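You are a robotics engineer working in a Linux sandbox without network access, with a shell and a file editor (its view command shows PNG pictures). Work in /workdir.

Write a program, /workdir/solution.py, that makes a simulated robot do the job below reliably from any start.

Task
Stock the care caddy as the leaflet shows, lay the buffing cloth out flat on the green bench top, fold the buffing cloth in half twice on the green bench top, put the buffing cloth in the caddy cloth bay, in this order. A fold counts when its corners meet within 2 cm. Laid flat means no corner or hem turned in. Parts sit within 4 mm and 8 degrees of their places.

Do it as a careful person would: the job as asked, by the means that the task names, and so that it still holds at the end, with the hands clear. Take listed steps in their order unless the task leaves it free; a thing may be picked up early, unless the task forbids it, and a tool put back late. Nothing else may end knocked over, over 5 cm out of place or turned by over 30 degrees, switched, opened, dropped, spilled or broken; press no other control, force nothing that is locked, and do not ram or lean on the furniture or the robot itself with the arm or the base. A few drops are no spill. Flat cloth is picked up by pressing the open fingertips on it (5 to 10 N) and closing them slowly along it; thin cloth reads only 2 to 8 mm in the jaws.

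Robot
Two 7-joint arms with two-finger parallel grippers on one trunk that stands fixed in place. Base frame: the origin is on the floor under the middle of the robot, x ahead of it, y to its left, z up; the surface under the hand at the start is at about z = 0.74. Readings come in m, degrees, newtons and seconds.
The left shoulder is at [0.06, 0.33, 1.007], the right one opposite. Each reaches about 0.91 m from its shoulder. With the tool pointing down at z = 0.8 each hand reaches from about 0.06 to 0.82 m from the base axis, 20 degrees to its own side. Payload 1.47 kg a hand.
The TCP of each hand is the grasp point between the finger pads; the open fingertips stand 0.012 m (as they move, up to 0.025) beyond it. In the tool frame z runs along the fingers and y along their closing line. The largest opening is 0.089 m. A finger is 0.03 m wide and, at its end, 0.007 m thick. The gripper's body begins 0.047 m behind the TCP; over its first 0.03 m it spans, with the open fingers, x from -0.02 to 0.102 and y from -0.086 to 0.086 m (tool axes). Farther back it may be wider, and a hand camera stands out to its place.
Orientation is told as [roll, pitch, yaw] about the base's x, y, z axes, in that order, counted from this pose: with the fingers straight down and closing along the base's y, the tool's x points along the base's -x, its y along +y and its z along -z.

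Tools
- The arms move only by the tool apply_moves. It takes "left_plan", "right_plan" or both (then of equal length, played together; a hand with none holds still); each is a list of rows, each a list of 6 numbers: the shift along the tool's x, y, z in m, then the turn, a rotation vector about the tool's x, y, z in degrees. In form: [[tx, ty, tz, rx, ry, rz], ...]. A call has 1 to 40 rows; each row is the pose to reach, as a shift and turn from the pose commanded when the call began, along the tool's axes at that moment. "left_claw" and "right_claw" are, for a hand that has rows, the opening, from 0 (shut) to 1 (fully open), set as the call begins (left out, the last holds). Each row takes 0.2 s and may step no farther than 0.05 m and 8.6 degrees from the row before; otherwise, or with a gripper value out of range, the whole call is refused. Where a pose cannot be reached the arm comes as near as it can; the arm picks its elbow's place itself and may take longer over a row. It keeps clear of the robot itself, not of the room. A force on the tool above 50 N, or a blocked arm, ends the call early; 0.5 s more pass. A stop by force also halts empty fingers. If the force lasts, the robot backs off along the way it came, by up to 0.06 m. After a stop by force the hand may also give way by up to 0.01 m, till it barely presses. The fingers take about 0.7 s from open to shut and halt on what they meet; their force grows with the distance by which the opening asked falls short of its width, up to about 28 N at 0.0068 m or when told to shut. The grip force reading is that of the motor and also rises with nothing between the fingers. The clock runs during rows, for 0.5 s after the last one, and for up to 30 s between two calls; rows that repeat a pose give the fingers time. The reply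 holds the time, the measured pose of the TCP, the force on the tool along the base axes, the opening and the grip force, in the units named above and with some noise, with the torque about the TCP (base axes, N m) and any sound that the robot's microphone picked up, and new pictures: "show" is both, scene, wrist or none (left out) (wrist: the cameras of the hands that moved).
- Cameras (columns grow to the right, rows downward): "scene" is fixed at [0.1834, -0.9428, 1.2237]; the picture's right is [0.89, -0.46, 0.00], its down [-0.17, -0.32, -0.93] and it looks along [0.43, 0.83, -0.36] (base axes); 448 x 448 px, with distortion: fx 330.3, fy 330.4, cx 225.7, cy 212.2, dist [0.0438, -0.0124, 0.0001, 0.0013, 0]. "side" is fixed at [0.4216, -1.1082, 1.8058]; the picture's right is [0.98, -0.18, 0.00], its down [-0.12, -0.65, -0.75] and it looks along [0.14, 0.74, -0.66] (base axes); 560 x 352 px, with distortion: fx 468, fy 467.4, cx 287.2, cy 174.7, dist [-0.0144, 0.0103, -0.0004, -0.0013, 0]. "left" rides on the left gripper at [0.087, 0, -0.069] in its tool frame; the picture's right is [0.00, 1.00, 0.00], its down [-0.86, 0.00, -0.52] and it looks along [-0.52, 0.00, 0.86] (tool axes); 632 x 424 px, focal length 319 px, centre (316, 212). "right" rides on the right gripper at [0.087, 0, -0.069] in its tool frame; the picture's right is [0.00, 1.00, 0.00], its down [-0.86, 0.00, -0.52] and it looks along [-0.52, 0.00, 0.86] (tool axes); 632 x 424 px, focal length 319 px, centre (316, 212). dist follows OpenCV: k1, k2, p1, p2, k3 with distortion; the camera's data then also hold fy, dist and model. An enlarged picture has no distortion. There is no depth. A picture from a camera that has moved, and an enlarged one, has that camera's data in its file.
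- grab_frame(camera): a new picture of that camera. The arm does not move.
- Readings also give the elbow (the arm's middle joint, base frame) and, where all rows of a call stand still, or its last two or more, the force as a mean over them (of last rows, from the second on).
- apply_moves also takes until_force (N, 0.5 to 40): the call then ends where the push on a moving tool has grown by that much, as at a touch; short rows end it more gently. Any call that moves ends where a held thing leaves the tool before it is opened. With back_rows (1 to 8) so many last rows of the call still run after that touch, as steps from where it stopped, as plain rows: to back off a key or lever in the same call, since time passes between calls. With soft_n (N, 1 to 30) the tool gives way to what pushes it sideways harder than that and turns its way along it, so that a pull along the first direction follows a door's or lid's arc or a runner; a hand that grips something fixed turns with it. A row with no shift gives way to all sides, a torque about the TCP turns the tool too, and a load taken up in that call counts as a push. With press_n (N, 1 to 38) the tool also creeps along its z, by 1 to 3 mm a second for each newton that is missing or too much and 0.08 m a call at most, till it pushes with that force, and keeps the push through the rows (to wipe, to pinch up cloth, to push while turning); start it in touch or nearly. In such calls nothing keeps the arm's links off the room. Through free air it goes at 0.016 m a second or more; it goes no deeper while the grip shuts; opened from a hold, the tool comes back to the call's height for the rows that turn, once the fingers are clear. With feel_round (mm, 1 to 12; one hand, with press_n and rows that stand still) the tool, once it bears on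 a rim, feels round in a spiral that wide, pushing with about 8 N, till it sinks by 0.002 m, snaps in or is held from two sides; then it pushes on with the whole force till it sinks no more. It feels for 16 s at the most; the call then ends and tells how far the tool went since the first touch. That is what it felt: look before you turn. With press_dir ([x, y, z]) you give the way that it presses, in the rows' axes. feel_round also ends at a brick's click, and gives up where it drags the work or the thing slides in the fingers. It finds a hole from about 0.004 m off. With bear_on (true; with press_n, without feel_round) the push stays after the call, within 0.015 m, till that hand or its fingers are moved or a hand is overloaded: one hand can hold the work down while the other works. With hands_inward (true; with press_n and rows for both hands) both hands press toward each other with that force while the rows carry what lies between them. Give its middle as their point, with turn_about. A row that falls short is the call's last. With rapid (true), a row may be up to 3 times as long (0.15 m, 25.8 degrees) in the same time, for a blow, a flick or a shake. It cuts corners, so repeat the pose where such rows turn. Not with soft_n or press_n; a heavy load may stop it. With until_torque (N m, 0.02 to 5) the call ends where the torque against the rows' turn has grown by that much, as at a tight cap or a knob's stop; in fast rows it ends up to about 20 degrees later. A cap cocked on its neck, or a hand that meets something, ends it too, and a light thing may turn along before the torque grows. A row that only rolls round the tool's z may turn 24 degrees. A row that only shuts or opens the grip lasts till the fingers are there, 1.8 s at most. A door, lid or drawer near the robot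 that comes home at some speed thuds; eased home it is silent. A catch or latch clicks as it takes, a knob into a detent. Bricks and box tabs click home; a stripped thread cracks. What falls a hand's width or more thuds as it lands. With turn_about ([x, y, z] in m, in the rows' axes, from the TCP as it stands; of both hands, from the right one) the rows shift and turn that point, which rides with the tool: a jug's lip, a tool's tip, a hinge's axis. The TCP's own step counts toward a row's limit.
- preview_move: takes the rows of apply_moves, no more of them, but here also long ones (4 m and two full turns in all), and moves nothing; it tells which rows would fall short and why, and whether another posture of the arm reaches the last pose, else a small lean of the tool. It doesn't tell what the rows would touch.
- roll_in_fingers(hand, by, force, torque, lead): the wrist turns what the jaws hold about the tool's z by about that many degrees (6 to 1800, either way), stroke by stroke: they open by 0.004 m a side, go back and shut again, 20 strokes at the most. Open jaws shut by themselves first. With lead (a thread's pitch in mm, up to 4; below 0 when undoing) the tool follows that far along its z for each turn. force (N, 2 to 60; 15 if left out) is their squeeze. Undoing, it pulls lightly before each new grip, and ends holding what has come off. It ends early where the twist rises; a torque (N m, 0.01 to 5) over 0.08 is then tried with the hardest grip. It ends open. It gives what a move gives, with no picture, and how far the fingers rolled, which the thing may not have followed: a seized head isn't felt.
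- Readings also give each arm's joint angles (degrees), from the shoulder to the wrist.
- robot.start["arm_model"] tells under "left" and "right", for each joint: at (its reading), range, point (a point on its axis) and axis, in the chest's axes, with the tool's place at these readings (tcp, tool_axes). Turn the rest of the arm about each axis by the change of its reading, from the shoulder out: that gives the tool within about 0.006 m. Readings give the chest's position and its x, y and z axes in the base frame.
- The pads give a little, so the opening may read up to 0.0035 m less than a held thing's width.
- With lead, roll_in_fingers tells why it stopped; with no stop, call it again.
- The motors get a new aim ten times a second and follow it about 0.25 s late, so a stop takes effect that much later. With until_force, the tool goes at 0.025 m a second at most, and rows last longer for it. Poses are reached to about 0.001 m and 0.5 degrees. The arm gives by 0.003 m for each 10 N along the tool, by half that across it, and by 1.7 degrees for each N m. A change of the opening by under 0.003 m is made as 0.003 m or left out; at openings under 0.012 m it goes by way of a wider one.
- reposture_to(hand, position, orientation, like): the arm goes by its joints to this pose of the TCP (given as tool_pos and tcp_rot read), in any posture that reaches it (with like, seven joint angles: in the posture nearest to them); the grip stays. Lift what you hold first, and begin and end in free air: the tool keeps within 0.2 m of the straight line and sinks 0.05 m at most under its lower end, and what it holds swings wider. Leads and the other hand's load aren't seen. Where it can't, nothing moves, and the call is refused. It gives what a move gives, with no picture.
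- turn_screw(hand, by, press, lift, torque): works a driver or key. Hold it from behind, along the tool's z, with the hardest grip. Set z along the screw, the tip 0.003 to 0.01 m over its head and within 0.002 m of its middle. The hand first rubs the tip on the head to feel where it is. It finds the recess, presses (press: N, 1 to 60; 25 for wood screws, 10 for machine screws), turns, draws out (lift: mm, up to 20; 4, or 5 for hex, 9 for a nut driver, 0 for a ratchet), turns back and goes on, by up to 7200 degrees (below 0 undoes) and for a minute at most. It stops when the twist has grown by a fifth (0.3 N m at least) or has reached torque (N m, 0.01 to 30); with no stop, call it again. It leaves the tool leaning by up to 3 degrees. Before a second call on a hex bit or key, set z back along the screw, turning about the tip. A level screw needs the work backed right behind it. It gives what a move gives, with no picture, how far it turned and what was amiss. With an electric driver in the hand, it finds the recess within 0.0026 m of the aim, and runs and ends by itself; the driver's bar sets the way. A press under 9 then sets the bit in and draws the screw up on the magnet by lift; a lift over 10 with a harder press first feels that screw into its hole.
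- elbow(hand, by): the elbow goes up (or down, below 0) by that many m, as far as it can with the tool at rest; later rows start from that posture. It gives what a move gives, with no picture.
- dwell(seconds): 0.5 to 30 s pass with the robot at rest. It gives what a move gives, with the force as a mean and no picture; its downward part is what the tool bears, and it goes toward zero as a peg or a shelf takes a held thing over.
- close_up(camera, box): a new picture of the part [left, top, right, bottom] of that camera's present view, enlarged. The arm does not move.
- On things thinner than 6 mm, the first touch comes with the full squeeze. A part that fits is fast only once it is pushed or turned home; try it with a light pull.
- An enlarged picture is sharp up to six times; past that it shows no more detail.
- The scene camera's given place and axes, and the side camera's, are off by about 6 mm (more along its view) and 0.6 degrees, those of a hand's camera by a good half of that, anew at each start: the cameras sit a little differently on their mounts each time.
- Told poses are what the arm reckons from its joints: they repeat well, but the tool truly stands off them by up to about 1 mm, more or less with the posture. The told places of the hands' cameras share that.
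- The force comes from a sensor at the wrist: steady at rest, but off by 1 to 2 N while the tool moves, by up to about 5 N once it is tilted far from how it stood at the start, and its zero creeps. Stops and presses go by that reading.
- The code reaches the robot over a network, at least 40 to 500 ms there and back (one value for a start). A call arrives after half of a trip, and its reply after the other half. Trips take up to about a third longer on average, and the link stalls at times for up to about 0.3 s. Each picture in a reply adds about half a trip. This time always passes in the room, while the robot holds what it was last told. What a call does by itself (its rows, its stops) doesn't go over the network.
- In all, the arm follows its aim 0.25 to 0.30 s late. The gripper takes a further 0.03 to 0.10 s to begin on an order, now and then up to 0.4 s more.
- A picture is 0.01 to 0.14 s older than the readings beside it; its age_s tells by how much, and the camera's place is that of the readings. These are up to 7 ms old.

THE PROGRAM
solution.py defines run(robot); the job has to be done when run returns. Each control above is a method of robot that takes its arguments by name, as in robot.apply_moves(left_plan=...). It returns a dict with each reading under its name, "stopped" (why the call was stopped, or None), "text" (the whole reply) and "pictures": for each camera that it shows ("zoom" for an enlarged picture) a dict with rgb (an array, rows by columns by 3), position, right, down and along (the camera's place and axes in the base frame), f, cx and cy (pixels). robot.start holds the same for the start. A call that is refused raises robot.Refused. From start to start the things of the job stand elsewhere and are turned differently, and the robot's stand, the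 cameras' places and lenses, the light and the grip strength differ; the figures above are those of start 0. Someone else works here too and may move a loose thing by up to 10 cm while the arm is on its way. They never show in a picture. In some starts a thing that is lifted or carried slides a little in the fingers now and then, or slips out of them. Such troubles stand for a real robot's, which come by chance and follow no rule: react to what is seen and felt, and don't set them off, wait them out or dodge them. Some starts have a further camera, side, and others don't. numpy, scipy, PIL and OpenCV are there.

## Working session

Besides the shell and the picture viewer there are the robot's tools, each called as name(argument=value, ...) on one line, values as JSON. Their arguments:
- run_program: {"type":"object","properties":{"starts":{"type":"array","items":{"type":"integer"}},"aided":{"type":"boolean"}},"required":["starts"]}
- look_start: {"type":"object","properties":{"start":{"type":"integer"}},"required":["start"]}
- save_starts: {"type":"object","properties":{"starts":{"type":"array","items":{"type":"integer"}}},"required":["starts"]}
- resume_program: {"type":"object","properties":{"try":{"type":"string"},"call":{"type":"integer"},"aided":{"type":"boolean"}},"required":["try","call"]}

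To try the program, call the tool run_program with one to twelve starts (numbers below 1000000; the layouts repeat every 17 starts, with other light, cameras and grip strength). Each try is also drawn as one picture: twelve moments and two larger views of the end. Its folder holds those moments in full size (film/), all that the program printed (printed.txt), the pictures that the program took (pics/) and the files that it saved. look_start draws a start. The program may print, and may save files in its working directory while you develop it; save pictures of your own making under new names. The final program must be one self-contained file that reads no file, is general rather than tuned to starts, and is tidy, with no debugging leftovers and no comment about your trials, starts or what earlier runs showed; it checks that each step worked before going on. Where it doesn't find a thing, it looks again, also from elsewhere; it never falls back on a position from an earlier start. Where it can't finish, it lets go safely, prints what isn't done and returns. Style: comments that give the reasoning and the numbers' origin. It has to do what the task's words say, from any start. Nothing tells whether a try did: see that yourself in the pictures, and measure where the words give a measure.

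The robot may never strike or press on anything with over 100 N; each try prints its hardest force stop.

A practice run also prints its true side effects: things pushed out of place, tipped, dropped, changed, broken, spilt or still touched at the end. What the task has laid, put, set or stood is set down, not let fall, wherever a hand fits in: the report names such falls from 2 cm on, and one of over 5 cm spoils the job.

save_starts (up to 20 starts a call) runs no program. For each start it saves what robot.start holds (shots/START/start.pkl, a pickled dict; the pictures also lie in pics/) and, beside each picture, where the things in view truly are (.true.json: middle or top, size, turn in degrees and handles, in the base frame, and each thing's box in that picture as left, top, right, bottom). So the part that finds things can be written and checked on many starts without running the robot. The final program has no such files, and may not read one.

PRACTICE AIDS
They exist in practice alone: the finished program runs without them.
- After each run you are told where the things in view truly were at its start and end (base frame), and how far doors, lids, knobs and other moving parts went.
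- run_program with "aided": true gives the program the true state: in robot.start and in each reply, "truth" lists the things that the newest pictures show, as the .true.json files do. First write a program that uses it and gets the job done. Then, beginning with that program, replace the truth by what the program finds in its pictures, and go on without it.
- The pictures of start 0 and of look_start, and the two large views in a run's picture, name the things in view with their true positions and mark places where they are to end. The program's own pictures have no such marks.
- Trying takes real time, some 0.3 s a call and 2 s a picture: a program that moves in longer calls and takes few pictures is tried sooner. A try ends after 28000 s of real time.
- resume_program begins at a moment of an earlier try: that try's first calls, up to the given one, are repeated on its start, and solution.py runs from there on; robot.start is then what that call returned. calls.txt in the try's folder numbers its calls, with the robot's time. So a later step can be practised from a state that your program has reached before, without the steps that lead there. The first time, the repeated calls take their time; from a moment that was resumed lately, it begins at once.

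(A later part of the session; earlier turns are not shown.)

```bash
cd /workdir; sed -n 255,326p dev/g_cloth.py; cat dev/f_cloth.py
```

```text
            way, length = unit(b.point - a.point), np.linalg.norm(b.point - a.point)
            if way[1] > 0.15 or length < 0.16:
                continue
            angles = np.degrees(np.arccos(np.clip([a.inward @ way, -b.inward @ way], -1, 1)))
            angles *= np.sign(cross2(way, np.array([a.inward, b.inward]))) * np.sign(cross2(way, outline.centre - a.point))
            across = cross2(way, outline.points - a.point[:2])
            beyond = min(across.max(), -across.min())       # a hem has all of the cloth on one side
            hem = np.exp(-(max(abs(length - 0.28) - 0.02, 0) / 0.03) ** 2 - (((angles - 45) / 40) ** 2).sum() - (beyond / 0.05) ** 2)
            rating = (0.1 + a.merit) * (0.1 + b.merit) * (hem + 0.3 * (1 - openness) ** 2 * min(length / SIDE, 1) ** 3)
            tries = sum(max(np.linalg.norm(a.point - p), np.linalg.norm(b.point - q)) < 0.06 for p, q in self.spent)
            rated.append((rating * 0.4 ** tries * (1 - 0.3 * way[1]), a, b, hem))
        return [pair for _, *pair in sorted(rated, key=lambda r: -r[0])]

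    def lay_points(self, pinches, way, back, travel):
        """Where the fingertips go that pinch at these points. Side by side they lift the cloth till it hangs free,
        and trail it along `way` into its place, or so far `back` of that. A `travel` as long as what hangs lands it taut."""
        left, right = pinches
        hanging = SIDE - self.BITE      # the rest is in the jaws
        start = at((self.near + back + (0 if way[0] > 0 else travel + 0.06), self.right + 0.015), BENCH + hanging + 0.028)
        end = start + travel * way
        stages = [start, at(start + 0.005 * way, BENCH + hanging + 0.01), at(end, BENCH + max(hanging - travel, 0) + 0.035),
                  at(end, BENCH + 0.016), at(end + self.variant("on", 0.075) * way, BENCH + 0.009)]
        span = np.linalg.norm(right - left) * heading(90)
        shift = start + span / 2 - (left + right) / 2
        return {hand: [point, at(point + 0.25 * shift, BENCH + 0.12)] + [stage + side * span for stage in stages]
                for hand, point, side in zip(HANDS, pinches, (1, 0))}

    def lay_plan(self, outline, tips, askew, *course):
        """A plan for laying the cloth by these tips, or None. Pleats that run along the line between the hands let
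        it hang as a plain sheet; the more they are `askew` to it, the more they turn its sides in."""
        line = bearing(tips[1].point - tips[0].point)
        # An own corner tells how its hem runs.
        twists = [(tip.merit > 0.3) * np.clip(wrap(bearing(tip.inward) - line - 45, 90), -30, 30) for tip in tips]
        closings = [line + np.copysign(90 - askew, wrap(bearing(tip.inward) - line, 180)) + twist for tip, twist in zip(tips, twists)]
        pinches = [outline.bite(tip.point, closing, self.BITE) for tip, closing in zip(tips, closings)]
        if any(point is None for point in pinches):
            return None
        points = self.lay_points([at(point, BENCH) for point in pinches], *course)
        close = np.linalg.norm(pinches[1] - pinches[0]) < 0.215 and askew == 0      # upright, the wrists need that much
        routes = {}
        for hand, closing, twist, partner in zip(HANDS[::-1], closings[::-1], twists[::-1], (line + 180, line)):
            lean = {"partner": partner + twist, "least": 10} if close else {}
            routes[hand] = self.routes(hand, points[hand], closing, wrap(-90 - line) - twist, **lean)
            if not routes[hand]:
                return None
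        return self.plan(routes)

    def lay_out(self, outline):
        """Take the cloth in both hands, draw it taut and lay it down. False if no pair of tips is in reach.
        A hem is carried over the rest. Any other pair goes away from the robot: what trails
        is most likely to come out whole, and so lies in easy reach."""
        for a, b, hem in self.pairs(outline)[:12]:
            far = hem > 0.1 and cross2(b.point - a.point, outline.centre - a.point) < 0
            for askew, (back, travel) in itertools.product((0, 45, 90), ((0, 0.25), (0, 0.22), (0.02, 0.2), (0.03, 0.16))):
                plan = self.lay_plan(outline, (a, b), askew, heading(180 * far), back, travel)
                if plan is not None:
                    self.debug("chose", [], a.point, b.point, (a.merit, b.merit, hem), (askew / 1e3, (1 - 2 * far) / 1e3, travel, 0))
                    # Where it lies double, a light pinch may get the top layer alone, and the rest falls open.
                    press = self.LIGHT if outline.area < 0.6 * SIDE ** 2 else self.PRESS
                    self.press_on(*plan, press=press)
                    if self.shut(press=press):
                        self.stretch_and_lay(plan[0])
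                    else:
                        self.spent.append((a.point, b.point))
                    return True
        return False

    def stretch_and_lay(self, paths):
        """Lift the cloth; the left hand draws it taut, as far as the wall lets it; then both lay it down."""
        rig, (pos, rot) = self.rig, paths["left"][3]
        self.spot, self.spent, self.wiped = self.middle, [], []



# ---------------------------------------------------------------------------
# The cloth as seen from above
# ---------------------------------------------------------------------------
SIDE = 0.294        # the cloth is a square of this side (measured in pictures)


def cross2(a, b):
    return a[..., 0] * b[..., 1] - a[..., 1] * b[..., 0]


class Tip:
    """A point that sticks out of the outline. `inward` halves its angle, and
    `merit` is near 1 for one of the cloth's own corners that lies flat and alone."""

    def __init__(self, point, inward, angle, merit):
        self.point, self.inward, self.angle, self.merit = point, inward, angle, merit


class Outline:
    """The cloth's outline on the level z: `points` run round it 1 mm apart, counter-clockwise."""

    CELL = 0.001

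    def __init__(self, view, pixels, mask, z):
        self.view, self.pixels, self.z = view, pixels, z
        self.sight = cv2.erode(mask, np.ones((5, 5)), borderValue=0)
        rim = max(cv2.findContours(pixels, cv2.RETR_EXTERNAL, cv2.CHAIN_APPROX_NONE)[0], key=len)[:, 0]
        self.whole = view.sample(self.sight, rim).min() > 0.5
        points = ndimage.gaussian_filter1d(view.onto(rim, z)[:, :2], 1.0, axis=0, mode="wrap")
        self.area = cross2(points, np.roll(points, -1, 0)).sum() / 2
        points, self.area = points[::1 if self.area > 0 else -1], abs(self.area)
        closed = np.vstack([points, points[:1]])
        run = np.r_[0, np.cumsum(np.linalg.norm(np.diff(closed, axis=0), axis=1))]
        steps = np.arange(0, run[-1], self.CELL)
        self.points = np.stack([np.interp(steps, run, closed[:, i]) for i in (0, 1)], 1)
        self.middle = at((self.points.min(0) + self.points.max(0)) / 2, z)
        moments = cv2.moments(self.points.astype(np.float32) * 1000)
        self.centre = np.array([moments["m10"] / moments["m00"] / 1000, moments["m01"] / moments["m00"] / 1000, z])

    @staticmethod
    def paint(view, mask, wood):
        """The cloth's pixels, or None. Its rounded edges shine pale, so the orange is grown by a little
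        into whatever is redder than green. The caddy's `wood` has the same hue, but not half the colour."""
        red, green, blue = cv2.split(view.smooth)
        orange = (view.hue > 14) & (view.hue < 40) & (view.saturation > 0.52) & (mask > 0.5)
        pure = orange & (view.saturation > 0.8) & (red - blue > 0.9)
        if not pure.any():
            return None
        orange &= ~wood | ((view.saturation > 0.7) & (red - blue > 0.55 * np.median((red - blue)[pure])))
        orange = cv2.morphologyEx(orange.astype(np.uint8), cv2.MORPH_OPEN, np.ones((3, 3)))
        reach = 2 * int(view.f / 110) + 1
        pixels = orange | (cv2.dilate(orange, np.ones((reach, reach))) & (red > 1.1 * green) & (mask > 0.5) & ~wood)
        pixels = cv2.morphologyEx(pixels, cv2.MORPH_CLOSE, np.ones((reach, reach)))     # over the shade in a crease
        count, labels, stats, _ = cv2.connectedComponentsWithStats(pixels)
        if count < 2 or stats[1:, cv2.CC_STAT_AREA].max() < (view.f / 15) ** 2:
            return None
        return ndimage.binary_fill_holes(labels == 1 + np.argmax(stats[1:, cv2.CC_STAT_AREA])).astype(np.uint8)

    def covers(self, points):
        return self.view.sample(self.pixels.astype(np.float32), self.view.project(points))

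    def bite(self, point, closing, opening):
        """The place nearest to the point where fingers that close along that heading
        stand wholly on the cloth (they are 7 mm thick and 30 mm wide); or None."""
        along, across = (opening / 2 + 0.011) * heading(closing), heading(closing + 90)
        probes = np.array([a * along + b * across for a, b in
                           ((1, 0.005), (1, -0.005), (-1, 0.005), (-1, -0.005), (0, 0.015), (0, -0.015))])
        places = at(point, self.z) + level_grid((-0.07, -0.07), (0.07, 0.07), 0.0015, 0).reshape(-1, 3)
        places = places[self.covers(places[:, None] + probes).min(1) > 0.5]
        return places[np.argmin(np.linalg.norm(places - point, axis=1))] if len(places) else None

    def creased(self, point, radius=0.018):
        """The share of the cloth round this point that is a hem or crease lying over other cloth. There
        the brightness changes by over 3 % in a millimetre; on smooth cloth by half that at most."""
        patch = self.view.project(point + level_grid((-radius,) * 2, (radius,) * 2, 0.0005, 0))
        bright = cv2.GaussianBlur(self.view.sample(self.view.log, patch)[..., :2].mean(2), (0, 0), 1.4)
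        inner = cv2.erode(self.view.sample(self.pixels, patch), cv2.getStructuringElement(cv2.MORPH_ELLIPSE, (13, 13)))
        return ((np.hypot(*np.gradient(bright)) > 0.015) * inner).sum() / max(inner.sum(), 400)

    def seams(self):
        """The points (0.7 mm apart) where a hem or a ridge shows within the outline. A hem is a line of 1 to 2 mm
        that is a few per cent darker or paler; summed over 20 mm, it stands well out of the grain."""
        cell = 0.0007
        grid = level_grid(self.points.min(0), self.points.max(0), cell, self.z)
        pixels = self.view.project(grid)
        inside = self.view.sample(self.pixels * self.sight, pixels) > 0.99
        depth = cv2.distanceTransform(np.pad(inside, 1).astype(np.uint8), cv2.DIST_L2, 3)[1:-1, 1:-1] * cell
        bright = self.view.sample(self.view.log, pixels)[..., :2].mean(2)
        inner = (depth > 0.003).astype(np.float32)
        fine, coarse = (cv2.GaussianBlur(bright * inner, (0, 0), s) / (cv2.GaussianBlur(inner, (0, 0), s) + 1e-6) for s in (1, 3))
        normals = np.array([heading(angle) for angle in range(0, 180, 12)])
        offsets, lines = np.indices((31, 31)).transpose(1, 2, 0) - 15, []
        for normal in normals[:, :2]:
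            kernel = np.exp(-(offsets @ normal) ** 2 / 1.2 - cross2(offsets, normal) ** 2 / 128)
            lines.append(np.abs(cv2.filter2D((fine - coarse) * inner, -1, kernel / kernel.sum())))
        strength = np.max(lines, 0) * (depth > 0.006)
        grain = np.median(strength[depth > 0.006])
        labels, count = ndimage.label(strength > 2.1 * grain, np.ones((3, 3)))
        found = np.r_[False, ndimage.maximum(strength, labels, np.arange(1, count + 1)) > 3.2 * grain][labels]
        return grid[found]

    def flaps(self):
        """Where a hem may lie turned in, the likeliest first: near each corner and the middle of each side, a point
        0.018 m within the seams there (room for two fingertips), and the heading outward across them."""
        seams, flaps = self.seams(), []
        corners = np.c_[cv2.boxPoints(cv2.minAreaRect(self.points.astype(np.float32))), np.full(4, self.z)]
        for site, radius in [(c, 0.1) for c in corners] + [(m, 0.075) for m in (corners + np.roll(corners, 1, 0)) / 2]:
            near = seams[np.linalg.norm(seams - site, axis=1) < radius]
            if len(near) > 200:
                middle = near.mean(0)
                along, way = np.linalg.svd(near - middle, full_matrices=False)[2][:2]
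                way *= np.sign(way @ (middle - self.centre))
                lane = near[np.abs((near - middle) @ along) < 0.018] - middle
                if len(lane):
                    flaps.append((len(near) * radius ** 3, middle + (np.percentile(lane @ way, 3) - 0.018) * way, bearing(way)))
        return [flap for _, *flap in sorted(flaps, key=lambda f: -f[0])]

    def tips(self):
        """Every bulge of the outline. An own corner has straight hems that meet sharply at a
        right angle, and no crease close by; where a fold ends, the outline is rounded."""
        points, count = self.points, len(self.points)
        back, ahead = np.roll(points, 9, 0) - points, np.roll(points, -9, 0) - points
        angles = np.degrees(np.arctan2(cross2(ahead, back), (ahead * back).sum(1))) % 360
        sharpest = (angles == ndimage.minimum_filter1d(angles, 17, mode="wrap")) & (angles < 152)
        tips = []
        clear = self.view.sample(self.sight, self.view.project(np.c_[points, np.full(count, self.z)])) > 0.99
        for i in np.flatnonzero(sharpest & ndimage.minimum_filter1d(clear, 21, mode="wrap")):
            ways, feet, bends = [], [], []
            for sense in (1, -1):
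                hem = points[(i + sense * np.arange(3, 20)) % count]
                _, spread, axes = np.linalg.svd(hem - hem.mean(0))
                ways.append(axes[0] * np.sign(axes[0] @ (hem[-1] - hem[0])))
                feet.append(hem.mean(0))
                bends.append(spread[1] / np.sqrt(len(hem)))
            angle = np.degrees(np.arctan2(cross2(*ways), ways[0] @ ways[1])) % 360
            inward = at(turn(UP, np.radians(angle / 2))[:2, :2] @ ways[0], 0)
            meet = feet[0] + ways[0] * cross2(feet[1] - feet[0], ways[1]) / max(cross2(*ways), 0.2)
            blunt = np.linalg.norm(points - meet, axis=1).min()
            creased = self.creased(at(points[i], self.z) + 0.018 * inward)
            merit = np.exp(-((angle - 90) / 25) ** 2 - (max(blunt - 0.0012, 0) / 0.0015) ** 2
                           - (max(bends) / 0.0008) ** 2 - (creased / 0.15) ** 2)
            tip = Tip(at(meet if blunt < 0.003 else points[i], self.z), inward, angle, merit)
            tip.info = blunt, max(bends), creased
            tips.append(tip)
        return tips

    def middles(self):
        """The middles of the quadrangle's sides; each lies before the corner of the same number."""
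        corners = self.quadrangle()[0]
        return (corners + np.roll(corners, 1, 0)) / 2

    def quadrangle(self):
        """The four corners of the quadrangle that follows the outline best, in its
        order, and how far from it the outline strays at most."""
        hull = cv2.convexHull(self.points.astype(np.float32))
        corners = cv2.boxPoints(cv2.minAreaRect(hull)).astype(float)
        corners = corners[::1 if cross2(corners[1] - corners[0], corners[2] - corners[1]) > 0 else -1]
        for _ in range(3):
            ways = np.array([unit(b - a) for a, b in zip(corners, np.roll(corners, -1, 0))])
            nearest = np.argmin(np.abs(cross2(ways, self.points[:, None] - corners)), 1)
            if np.bincount(nearest, minlength=4).min() < 20:
                return np.c_[corners, np.full(4, self.z)], 1.0
            lines = [cv2.fitLine(self.points[nearest == k].astype(np.float32) * 1000, cv2.DIST_HUBER, 0, 0.01, 0.01)[:, 0]
                     for k in range(4)]
            corners = np.array([a[2:] + a[:2] * cross2(b[2:] - a[2:], b[:2]) / cross2(a[:2], b[:2])
                                for a, b in zip(np.roll(lines, 1, 0), lines)], float) / 1000
        ways = np.array([unit(b - a) for a, b in zip(corners, np.roll(corners, -1, 0))])
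        stray = np.abs(cross2(ways, self.points[:, None] - corners)).min(1).max()
        missing = np.linalg.norm(self.points[:, None] - corners, axis=2).min(0).max()
        return np.c_[corners, np.full(4, self.z)], max(stray, missing)
```

```bash
cd /workdir; cat dev/a_motion.py
```

```text
import itertools

import cv2
import numpy as np
from scipy import ndimage, optimize
from scipy.spatial.distance import cdist
from scipy.spatial.transform import Rotation

HANDS = ("left", "right")
OTHER = {"left": "right", "right": "left"}
UP = np.array([0.0, 0.0, 1.0])
BENCH = 0.74                                # height of the bench top, as given

# ---------------------------------------------------------------------------
# The hand, from the robot's description
# ---------------------------------------------------------------------------
FINGERS_DOWN = np.diag([-1.0, 1.0, -1.0])   # tool axes at roll = pitch = yaw = 0
FULL_OPENING = 0.089
CAMERA_AT = np.array([0.087, 0.0, -0.069])  # in the tool's frame


class Failed(Exception):
    """A step could not be done; the text says which."""


def tip_length(opening):
    """How far the fingertips stand beyond the TCP. They swing on links, from
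    0.012 m when open to 0.025 m (the values between: touched on the bench)."""
    return float(np.interp(opening, [0.0, 0.022, 0.044, 0.067, 0.089],
                           [0.0242, 0.025, 0.0237, 0.0195, 0.012]))


def hand_boxes(opening):
    """The hand as boxes (two corners each, tool frame), measured in pictures
    of one hand taken by the other. The first ten are the fingers and their links."""
    tip, pad = tip_length(opening), opening / 2
    finger = [(0.0, 0.008, 0.008), (0.008, 0.040, 0.014), (0.040, 0.052, 0.024),
              (0.052, 0.064, 0.033), (0.064, 0.095, 0.044)]     # from and to (behind the tip), thickness
    boxes = [[(-0.016, side * pad, tip - end), (0.016, side * (pad + thick), tip - start)]
             for side in (1, -1) for start, end, thick in finger]
    boxes += [[(-0.024, -0.053, -0.100), (0.030, 0.053, -0.047)],     # body
              [(-0.038, -0.053, -0.190), (0.038, 0.053, -0.100)],
              [(-0.058, -0.016, -0.122), (-0.030, 0.016, -0.080)],    # box on its back
              [(0.030, -0.006, -0.130), (0.075, 0.006, -0.090)],      # the camera and its stalk
              [(0.073, -0.016, -0.100), (0.112, 0.016, -0.063)]]
    return np.array(boxes)


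def box_points(box, spacing):
    """Points on a box's faces, corners included, at most `spacing` apart."""
    counts = np.ceil(np.abs(box[1] - box[0]) / spacing).astype(int) + 1
    index = np.indices(counts).reshape(3, -1).T
    index = index[((index == 0) | (index == counts - 1)).any(1)]
    return box[0] + index / (counts - 1) * (box[1] - box[0])


def hand_points(opening, spacing=0.011):
    return np.vstack([box_points(box, spacing) for box in hand_boxes(opening)])


class Block:
    """An obstacle: a box whose upright edges are rounded by `radius`, so also a cylinder."""

    def __init__(self, centre, axes, half, radius=0.0):
        self.centre, self.axes, self.half, self.radius = centre, axes, np.array(half), radius

    def points(self):
        return self.centre + box_points(np.array([-self.half, self.half]), 0.05) @ self.axes.T

    def distance(self, points):
        beyond = np.maximum(np.abs((points - self.centre) @ self.axes) - self.half, 0)
        sideways = np.maximum(np.hypot(beyond[..., 0], beyond[..., 1]) - self.radius, 0)
        return np.hypot(sideways, beyond[..., 2])


def turn(axis, angle):
    """Rotation matrix about a unit axis, angle in radians (Rodrigues)."""
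    x, y, z = axis
    cross = np.array([[0, -z, y], [z, 0, -x], [-y, x, 0]])
    return np.eye(3) + np.sin(angle) * cross + (1 - np.cos(angle)) * cross @ cross


def rotvec(matrix):
    return Rotation.from_matrix(matrix).as_rotvec()


def heading(degrees):
    """Level unit vector at that angle from the base's x."""
    return np.array([np.cos(np.radians(degrees)), np.sin(np.radians(degrees)), 0.0])


def bearing(vector):
    return float(np.degrees(np.arctan2(vector[1], vector[0])))


def wrap(degrees, period=360.0):
    return (degrees + period / 2) % period - period / 2


def unit(vector):
    return np.asarray(vector, float) / max(np.linalg.norm(vector), 1e-9)


def at(xy, z):
    return np.array([xy[0], xy[1], z], float)


def attitude(yaw, lean=0.0, toward=0.0):
    """Tool axes: fingers down, turned by yaw, then leant so that the tips
    swing by `lean` degrees toward the heading `toward`."""
    return (turn(np.cross(heading(toward), UP), np.radians(lean))
            @ turn(UP, np.radians(yaw)) @ FINGERS_DOWN)


# ---------------------------------------------------------------------------
# Kinematics. The robot does not keep its arms off the room, so every path is
# first played through on this model.
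# ---------------------------------------------------------------------------
class Chain:
    """One arm, built from robot.start["arm_model"]."""

    HAND = hand_points(0.06, spacing=0.035)

    def __init__(self, model, chest):
        self.zero = np.radians(model["at"])
        self.limits = np.radians(model["range"])
        self.points = np.array(model["point"]) + chest
        self.axes = np.array([unit(a) for a in model["axis"]])
        self.tcp = np.array(model["tcp"]) + chest
        self.tool = np.array(model["tool_axes"]).T
        self.shoulder = self.points[0]

    def forward(self, q):
        """TCP, tool axes, and each joint's point and axis at the angles q."""
        rot, shift = np.eye(3), np.zeros(3)
        points, axes = np.empty((7, 3)), np.empty((7, 3))
        for i in range(7):
            points[i] = rot @ self.points[i] + shift
            axes[i] = rot @ self.axes[i]
            rot = rot @ turn(self.axes[i], q[i] - self.zero[i])
            shift = points[i] - rot @ self.points[i]
        return rot @ self.tcp + shift, rot @ self.tool, points, axes

    @staticmethod
    def swivel(points):
        """Angle of the elbow about the line shoulder-wrist; 0 is on top, and
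        it grows toward the robot's left."""
        line = unit(points[4] - points[0])
        left = unit(np.cross(UP, line))
        elbow = points[3] - points[0]
        return np.arctan2(elbow @ left, elbow @ np.cross(line, left))

    def solve(self, q, pos, rot, swivel=None, rounds=8):
        """Joint angles for a pose by least-norm steps from q, which is how
        the robot itself picks its elbow. None if the pose is not reached."""
        q = np.array(q, float)
        for _ in range(rounds):
            p, r, points, axes = self.forward(q)
            error = np.r_[pos - p, rotvec(rot @ r.T)]
            jac = np.vstack([np.cross(axes, p - points).T, axes.T])
            if swivel is not None:
                now = self.swivel(points)
                slope = [(self.swivel(self.forward(q + 1e-4 * e)[2]) - now) / 1e-4
                         for e in np.eye(7)]
                jac = np.vstack([jac, 0.2 * np.array(slope)])
                error = np.r_[error, 0.2 * (swivel - now)]
            if np.abs(error).max() < 3e-4:
                return q
            step = jac.T @ np.linalg.solve(jac @ jac.T + 1e-5 * np.eye(len(error)), error)
            q += step * min(1.0, 0.4 / np.abs(step).max())
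        return None

    def posture(self, pos, rot, swivel, like=None):
        """Joint angles with the elbow above, swung by `swivel` (radians). The shoulder's three
        joints can put it there in two ways; the one is taken that is nearer to the angles `like`."""
        azimuth = np.radians(bearing(pos - self.shoulder))
        sense = self.axes[0][2]        # the left arm counts its odd joints the other way
        side = np.sign(swivel)
        seed = np.array([sense * (azimuth + 1.3 * side), 0.5 * abs(side),
                         -sense * 1.3 * side, 1.9, 0.0, 1.2, 0.0])
        r = self.forward(seed)[1]
        seed[6] = sense * np.arctan2(rot[:, 0] @ r[:, 1], rot[:, 0] @ r[:, 0])
        q = self.solve(seed, pos, rot, swivel, rounds=40)
        if q is None:
            return None
        twins = np.array([q, np.r_[q[0] + np.pi, -q[1], q[2] + np.pi, q[3:]]])
        twins[:, 0::2] = wrap(twins[:, 0::2], 2 * np.pi)
        if like is None or np.argmin(np.abs(twins - like)[:, :3].sum(1)) == 0:
            return twins[0]
        return self.solve(twins[1], pos, rot, swivel)

    def spheres(self, q):
        """Centres and radii of spheres round the links and on the hand. The
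        housings at the elbow stand 0.115 m out to one side, those at the wrist 0.08 m."""
        p, r, points, axes = self.forward(q)
        elbow, wrist = points[3], points[4]
        housing = elbow + 0.07 * axes[3]
        arm = [elbow, housing, points[2], 0.6 * housing + 0.4 * wrist, 0.3 * elbow + 0.7 * wrist,
               wrist + 0.035 * axes[5], wrist - 0.035 * axes[5], points[6]]
        return (np.vstack([arm, p - 0.21 * r[:, 2], p + self.HAND @ r.T]),
                np.r_[np.full(9, 0.048), np.zeros(len(self.HAND))])


def between(start, goal, share, spin):
    """The pose part of the way from start to goal. `spin` adds whole turns
    about the fingers' axis, to go round the way that joint 7 has room for."""
    (p0, r0), (p1, r1) = start, goal
    axis = np.cross(r0[:, 2], r1[:, 2])
    swing = np.arctan2(np.linalg.norm(axis), r0[:, 2] @ r1[:, 2])
    axis = unit(axis)
    rest = (turn(axis, swing) @ r0).T @ r1
    twist = np.arctan2(rest[1, 0], rest[0, 0]) + 2 * np.pi * spin
    return (p0 + share * (p1 - p0), turn(axis, share * swing) @ r0 @ turn(UP, share * twist),
            np.degrees(np.hypot(swing, twist)))


class Rig:
    """The robot, moved by poses in the base frame."""

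    # Swivels of the elbows to choose from, the usual one first. The left elbow leans inward, away
    # from the wall, and so far that the upper arm does not pass the upright, where it could flip.
    SWIVELS = {"left": np.radians([-30, -45, -60, -15, -75, 20, 40]), "right": np.radians([0, -25, -50, 20])}
    # Room kept to the joints' ends (degrees): near them the robot swings its elbow.
    MARGIN = np.radians([[12, 12, 12, 22, 12, 12, 35], [12, 12, 12, 10, 12, 12, 35]])

    def __init__(self, robot):
        self.robot = robot
        self.now = robot.start
        chest = np.array(robot.start["chest position"])
        self.chain = {h: Chain(robot.start["arm_model"][h], chest) for h in HANDS}
        self.mount = {h: np.zeros(6) for h in HANDS}   # the cameras' errors, once measured
        self.light = {}                                # the green top's colour in each
        self.wall_y = None
        self.obstacles = []      # Blocks that the whole arm keeps off

    def call(self, name, **args):
        reply = getattr(self.robot, name)(**args)
        if "left_tool_pos" in reply:
            self.now = reply
        return reply

    def pose(self, hand):
        rot = Rotation.from_euler("xyz", self.now[hand + "_tcp_rot"], degrees=True)
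        return np.array(self.now[hand + "_tool_pos"]), rot.as_matrix() @ FINGERS_DOWN

    def joints(self):
        return {h: np.radians(self.now[h + "_joint angles"]) for h in HANDS}

    def opening(self, hand):
        return self.now[hand + "_gripper_width"]

    # -- planning -------------------------------------------------------------
    def room(self, joints, hands):
        """The least distance of these arms from the wall, the obstacles and the other arm. The
        robot itself halts where a link comes within 0.03 m of the other arm, so that much is taken off."""
        spheres = {h: self.chain[h].spheres(joints[h]) for h in HANDS}
        (left, left_radii), (right, right_radii) = spheres.values()
        link = (left_radii[:, None] + right_radii) > 0
        least = (cdist(left, right) - left_radii[:, None] - right_radii - np.where(link, 0.035, 0.012)).min()
        for centres, radii in (spheres[h] for h in hands):
            if self.wall_y is not None:
                least = min(least, (self.wall_y - centres[:, 1] - radii).min())
            for block in self.obstacles:
                least = min(least, (block.distance(centres) - radii).min())
        return least

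    def slack(self, joints, hands):
        """The least room that any joint has beyond its margin (radians). An upper arm that
        comes upright with the elbow bent sideways can flip over, so that counts as an end too."""
        least = np.inf
        for q, limits in ((joints[h], self.chain[h].limits) for h in hands):
            upright = max(abs(q[1]) - np.radians(15), 0.6 - abs(np.sin(q[2])))
            least = min(least, upright, (np.array([q - limits[:, 0], limits[:, 1] - q]) - self.MARGIN).min())
        return least

    def follow(self, joints, rows, lenient=False):
        """Joint angles after the hands' rows, or None if an arm falls short or comes
        too near a joint's end or an obstacle (unless it is leaving). What was planned
        is done leniently, as an elbow is never quite where the plan had it."""
        slack = min(self.slack(joints, rows) - 0.03, 0) - 0.12 * lenient
        room = min(self.room(joints, rows) - 0.004, 0.008) - 0.004 * lenient
        joints = dict(joints)
        for poses in zip(*rows.values()):
            for hand, pose in zip(rows, poses):
                joints[hand] = self.chain[hand].solve(joints[hand], *pose)
                if joints[hand] is None:
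                    return None
            if self.slack(joints, rows) < slack or self.room(joints, rows) < room:
                return None
        return joints

    def way(self, paths, joints=None, lenient=False):
        """The whole turns about the fingers (see `between`) with which the hands get along
        their paths, and the joint angles then; None for both if they can't."""
        joints = joints or self.joints()
        starts = {h: self.chain[h].forward(joints[h])[:2] for h in paths}
        for turns in itertools.product((0, 1, -1), repeat=len(paths)):
            spins = dict(zip(paths, turns))
            end = self.follow(joints, self.rows(starts, paths, 0.05, 12.0, spins), lenient)
            if end is not None:
                return spins, end
        return None, None

    def postures(self, poses, choices=None, room=0.012):
        """One after another, the joint angles that put these hands at their poses with that much room."""
        found = {h: {} for h in poses}
        orders = itertools.product(*(range(len(self.SWIVELS[h][:choices])) for h in poses))
        for order in sorted(orders, key=sum):
            joints = self.joints()
            for hand, i in zip(poses, order):
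                if i not in found[hand]:
                    usual = found[hand].get(0)
                    q = self.chain[hand].posture(*poses[hand], self.SWIVELS[hand][i], usual)
                    # The elbow has to get there from its usual place without the upper arm passing the upright.
                    found[hand][i] = None if i and q is not None and q[1] * usual[1] < 0 and abs(usual[1]) > 0.26 else q
                joints[hand] = found[hand][i]
                if found[hand].get(0) is None:      # out of reach, whatever the elbow does
                    return
            if all(q is not None for q in joints.values()):
                if self.slack(joints, poses) >= 0 and self.room(joints, poses) >= room:
                    yield joints

    def rehearsals(self, paths, choices=None, room=0.012):
        """One after another, the joint angles at the paths' first poses from which the hands get through the rest."""
        starts = {h: path[0] for h, path in paths.items()}
        rows = self.rows(starts, {h: path[1:] for h, path in paths.items()}, 0.06, 15.0)
        return (joints for joints in self.postures(starts, choices, room) if self.follow(joints, rows) is not None)

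    def rehearse(self, paths, choices=None):
        return next(self.rehearsals(paths, choices), None)

    def fits(self, hand, poses):
        """Whether the hand, in its usual posture, can go through these poses."""
        return self.rehearse({hand: poses}, choices=1) is not None

    @staticmethod
    def rows(starts, paths, step, degrees, spins=None):
        """The hands' paths, cut alike into rows of at most step and degrees."""
        here = dict(starts)
        rows = {h: [] for h in paths}
        for i in range(len(next(iter(paths.values())))):
            spin = {h: spins[h] if spins and i == 0 else 0 for h in paths}
            count = max(max(np.linalg.norm(paths[h][i][0] - here[h][0]) / step,
                            between(here[h], paths[h][i], 0, spin[h])[2] / degrees) for h in paths)
            count = max(1, int(np.ceil(count)))
            for h in paths:
                rows[h] += [between(here[h], paths[h][i], k / count, spin[h])[:2]
                            for k in range(1, count + 1)]
                here[h] = paths[h][i]
        return rows

    # -- moving ---------------------------------------------------------------
    def play(self, paths, step=0.04, degrees=8.0, hold=0, grip=None, anyway=False, **options):
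        """Move the hands together through their lists of (position, axes).
        `anyway` is for short moves that must not be refused, such as letting go and lifting off."""
        spins = self.way(paths)[0] or self.way(paths, lenient=True)[0]
        if spins is None and not anyway:
            raise Failed(f"there is no clear way for the {' and '.join(paths)} arm")
        starts = {h: self.pose(h) for h in paths}
        rows = {h: r + r[-1:] * hold for h, r in self.rows(starts, paths, step, degrees, spins).items()}
        for first in range(0, len(next(iter(rows.values()))), 40):
            for h in paths:
                pos, rot = starts[h]
                part = rows[h][first:first + 40]
                options[h + "_plan"] = [np.r_[(p - pos) @ rot, np.degrees(rotvec(rot.T @ r))].tolist()
                                        for p, r in part]
                if grip is not None:
                    options[h + "_claw"] = float(np.clip(grip / FULL_OPENING, 0, 1))
                starts[h] = part[-1]
            reply = self.call("apply_moves", **options)
            if reply["stopped"]:
                break
        return reply

    def go(self, hand, pos, rot=None, **options):
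        rot = self.pose(hand)[1] if rot is None else rot
        return self.play({hand: [(np.asarray(pos, float), rot)]}, **options)

    def grip(self, hands, opening, rows=1, **options):
        """Set the opening (m) with the arms at rest."""
        for h in [hands] if isinstance(hands, str) else hands:
            options[h + "_plan"] = [[0.0] * 6] * rows
            options[h + "_claw"] = float(np.clip(opening / FULL_OPENING, 0, 1))
        return self.call("apply_moves", **options)

    def swing_elbow(self, hand, goal=None, tolerance=8.0):
        """Bring the elbow to where it is at the joint angles `goal`, or to its usual place. The robot goes there
        by its joints; in steps of 25 degrees that leaves the tool where it is. But from a posture of another kind
        the tool swings wide, which is only done high above the things: False if it is not done for that reason."""
        chain, (pos, rot), joints = self.chain[hand], self.pose(hand), self.joints()
        now = chain.swivel(chain.forward(joints[hand])[2])
        swivel = self.SWIVELS[hand][0] if goal is None else chain.swivel(chain.forward(goal)[2])
        last = chain.posture(pos, rot, swivel, goal)
        if last is None or np.abs(last - joints[hand]).max() < np.radians(tolerance):
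            return True
        if self.slack({**joints, hand: last}, [hand]) < -0.2 or self.room({**joints, hand: last}, [hand]) < 0:
            return True
        steps = [joints[hand]]
        for value in np.linspace(now, swivel, int(np.ceil(abs(swivel - now) / np.radians(25))) + 1)[1:-1]:
            q = chain.solve(steps[-1], pos, rot, value, rounds=30)
            if q is not None and self.slack({hand: q}, [hand]) > -0.15:
                steps.append(q)
        steps.append(last)
        for passed in (np.linspace(a, b, 9) for a, b in zip(steps, steps[1:])):
            swept = np.array([chain.spheres(q)[0][-len(chain.HAND):] for q in passed])
            room = min(self.room({**joints, hand: q}, [hand]) for q in passed)
            if np.abs(swept - swept[0]).max() > 0.03 and (swept[..., 2].min() < BENCH + 0.14 or room < -0.03):
                return False
        try:
            for q in steps[1:]:
                self.call("reposture_to", hand=hand, position=pos.tolist(),
                          orientation=list(self.now[hand + "_tcp_rot"]), like=np.degrees(q).tolist())
        except self.robot.Refused:
            pass        # nothing has moved then, and the next move is checked from where the elbow is
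        return True

    def prepare(self, paths):
        """Swing the elbows, if need be, so that the hands get along these paths. False if they can't."""
        if self.way(paths)[0] is not None:
            return True
        room = min(self.room(self.joints(), paths) - 0.004, 0.012)
        for joints in itertools.islice(self.rehearsals({h: [self.pose(h)] + p for h, p in paths.items()}, room=room), 3):
            for hand in paths:
                self.swing_elbow(hand, joints[hand], 2.0)
            if self.way(paths)[0] is not None:
                return True
        return self.way(paths, lenient=True)[0] is not None
```

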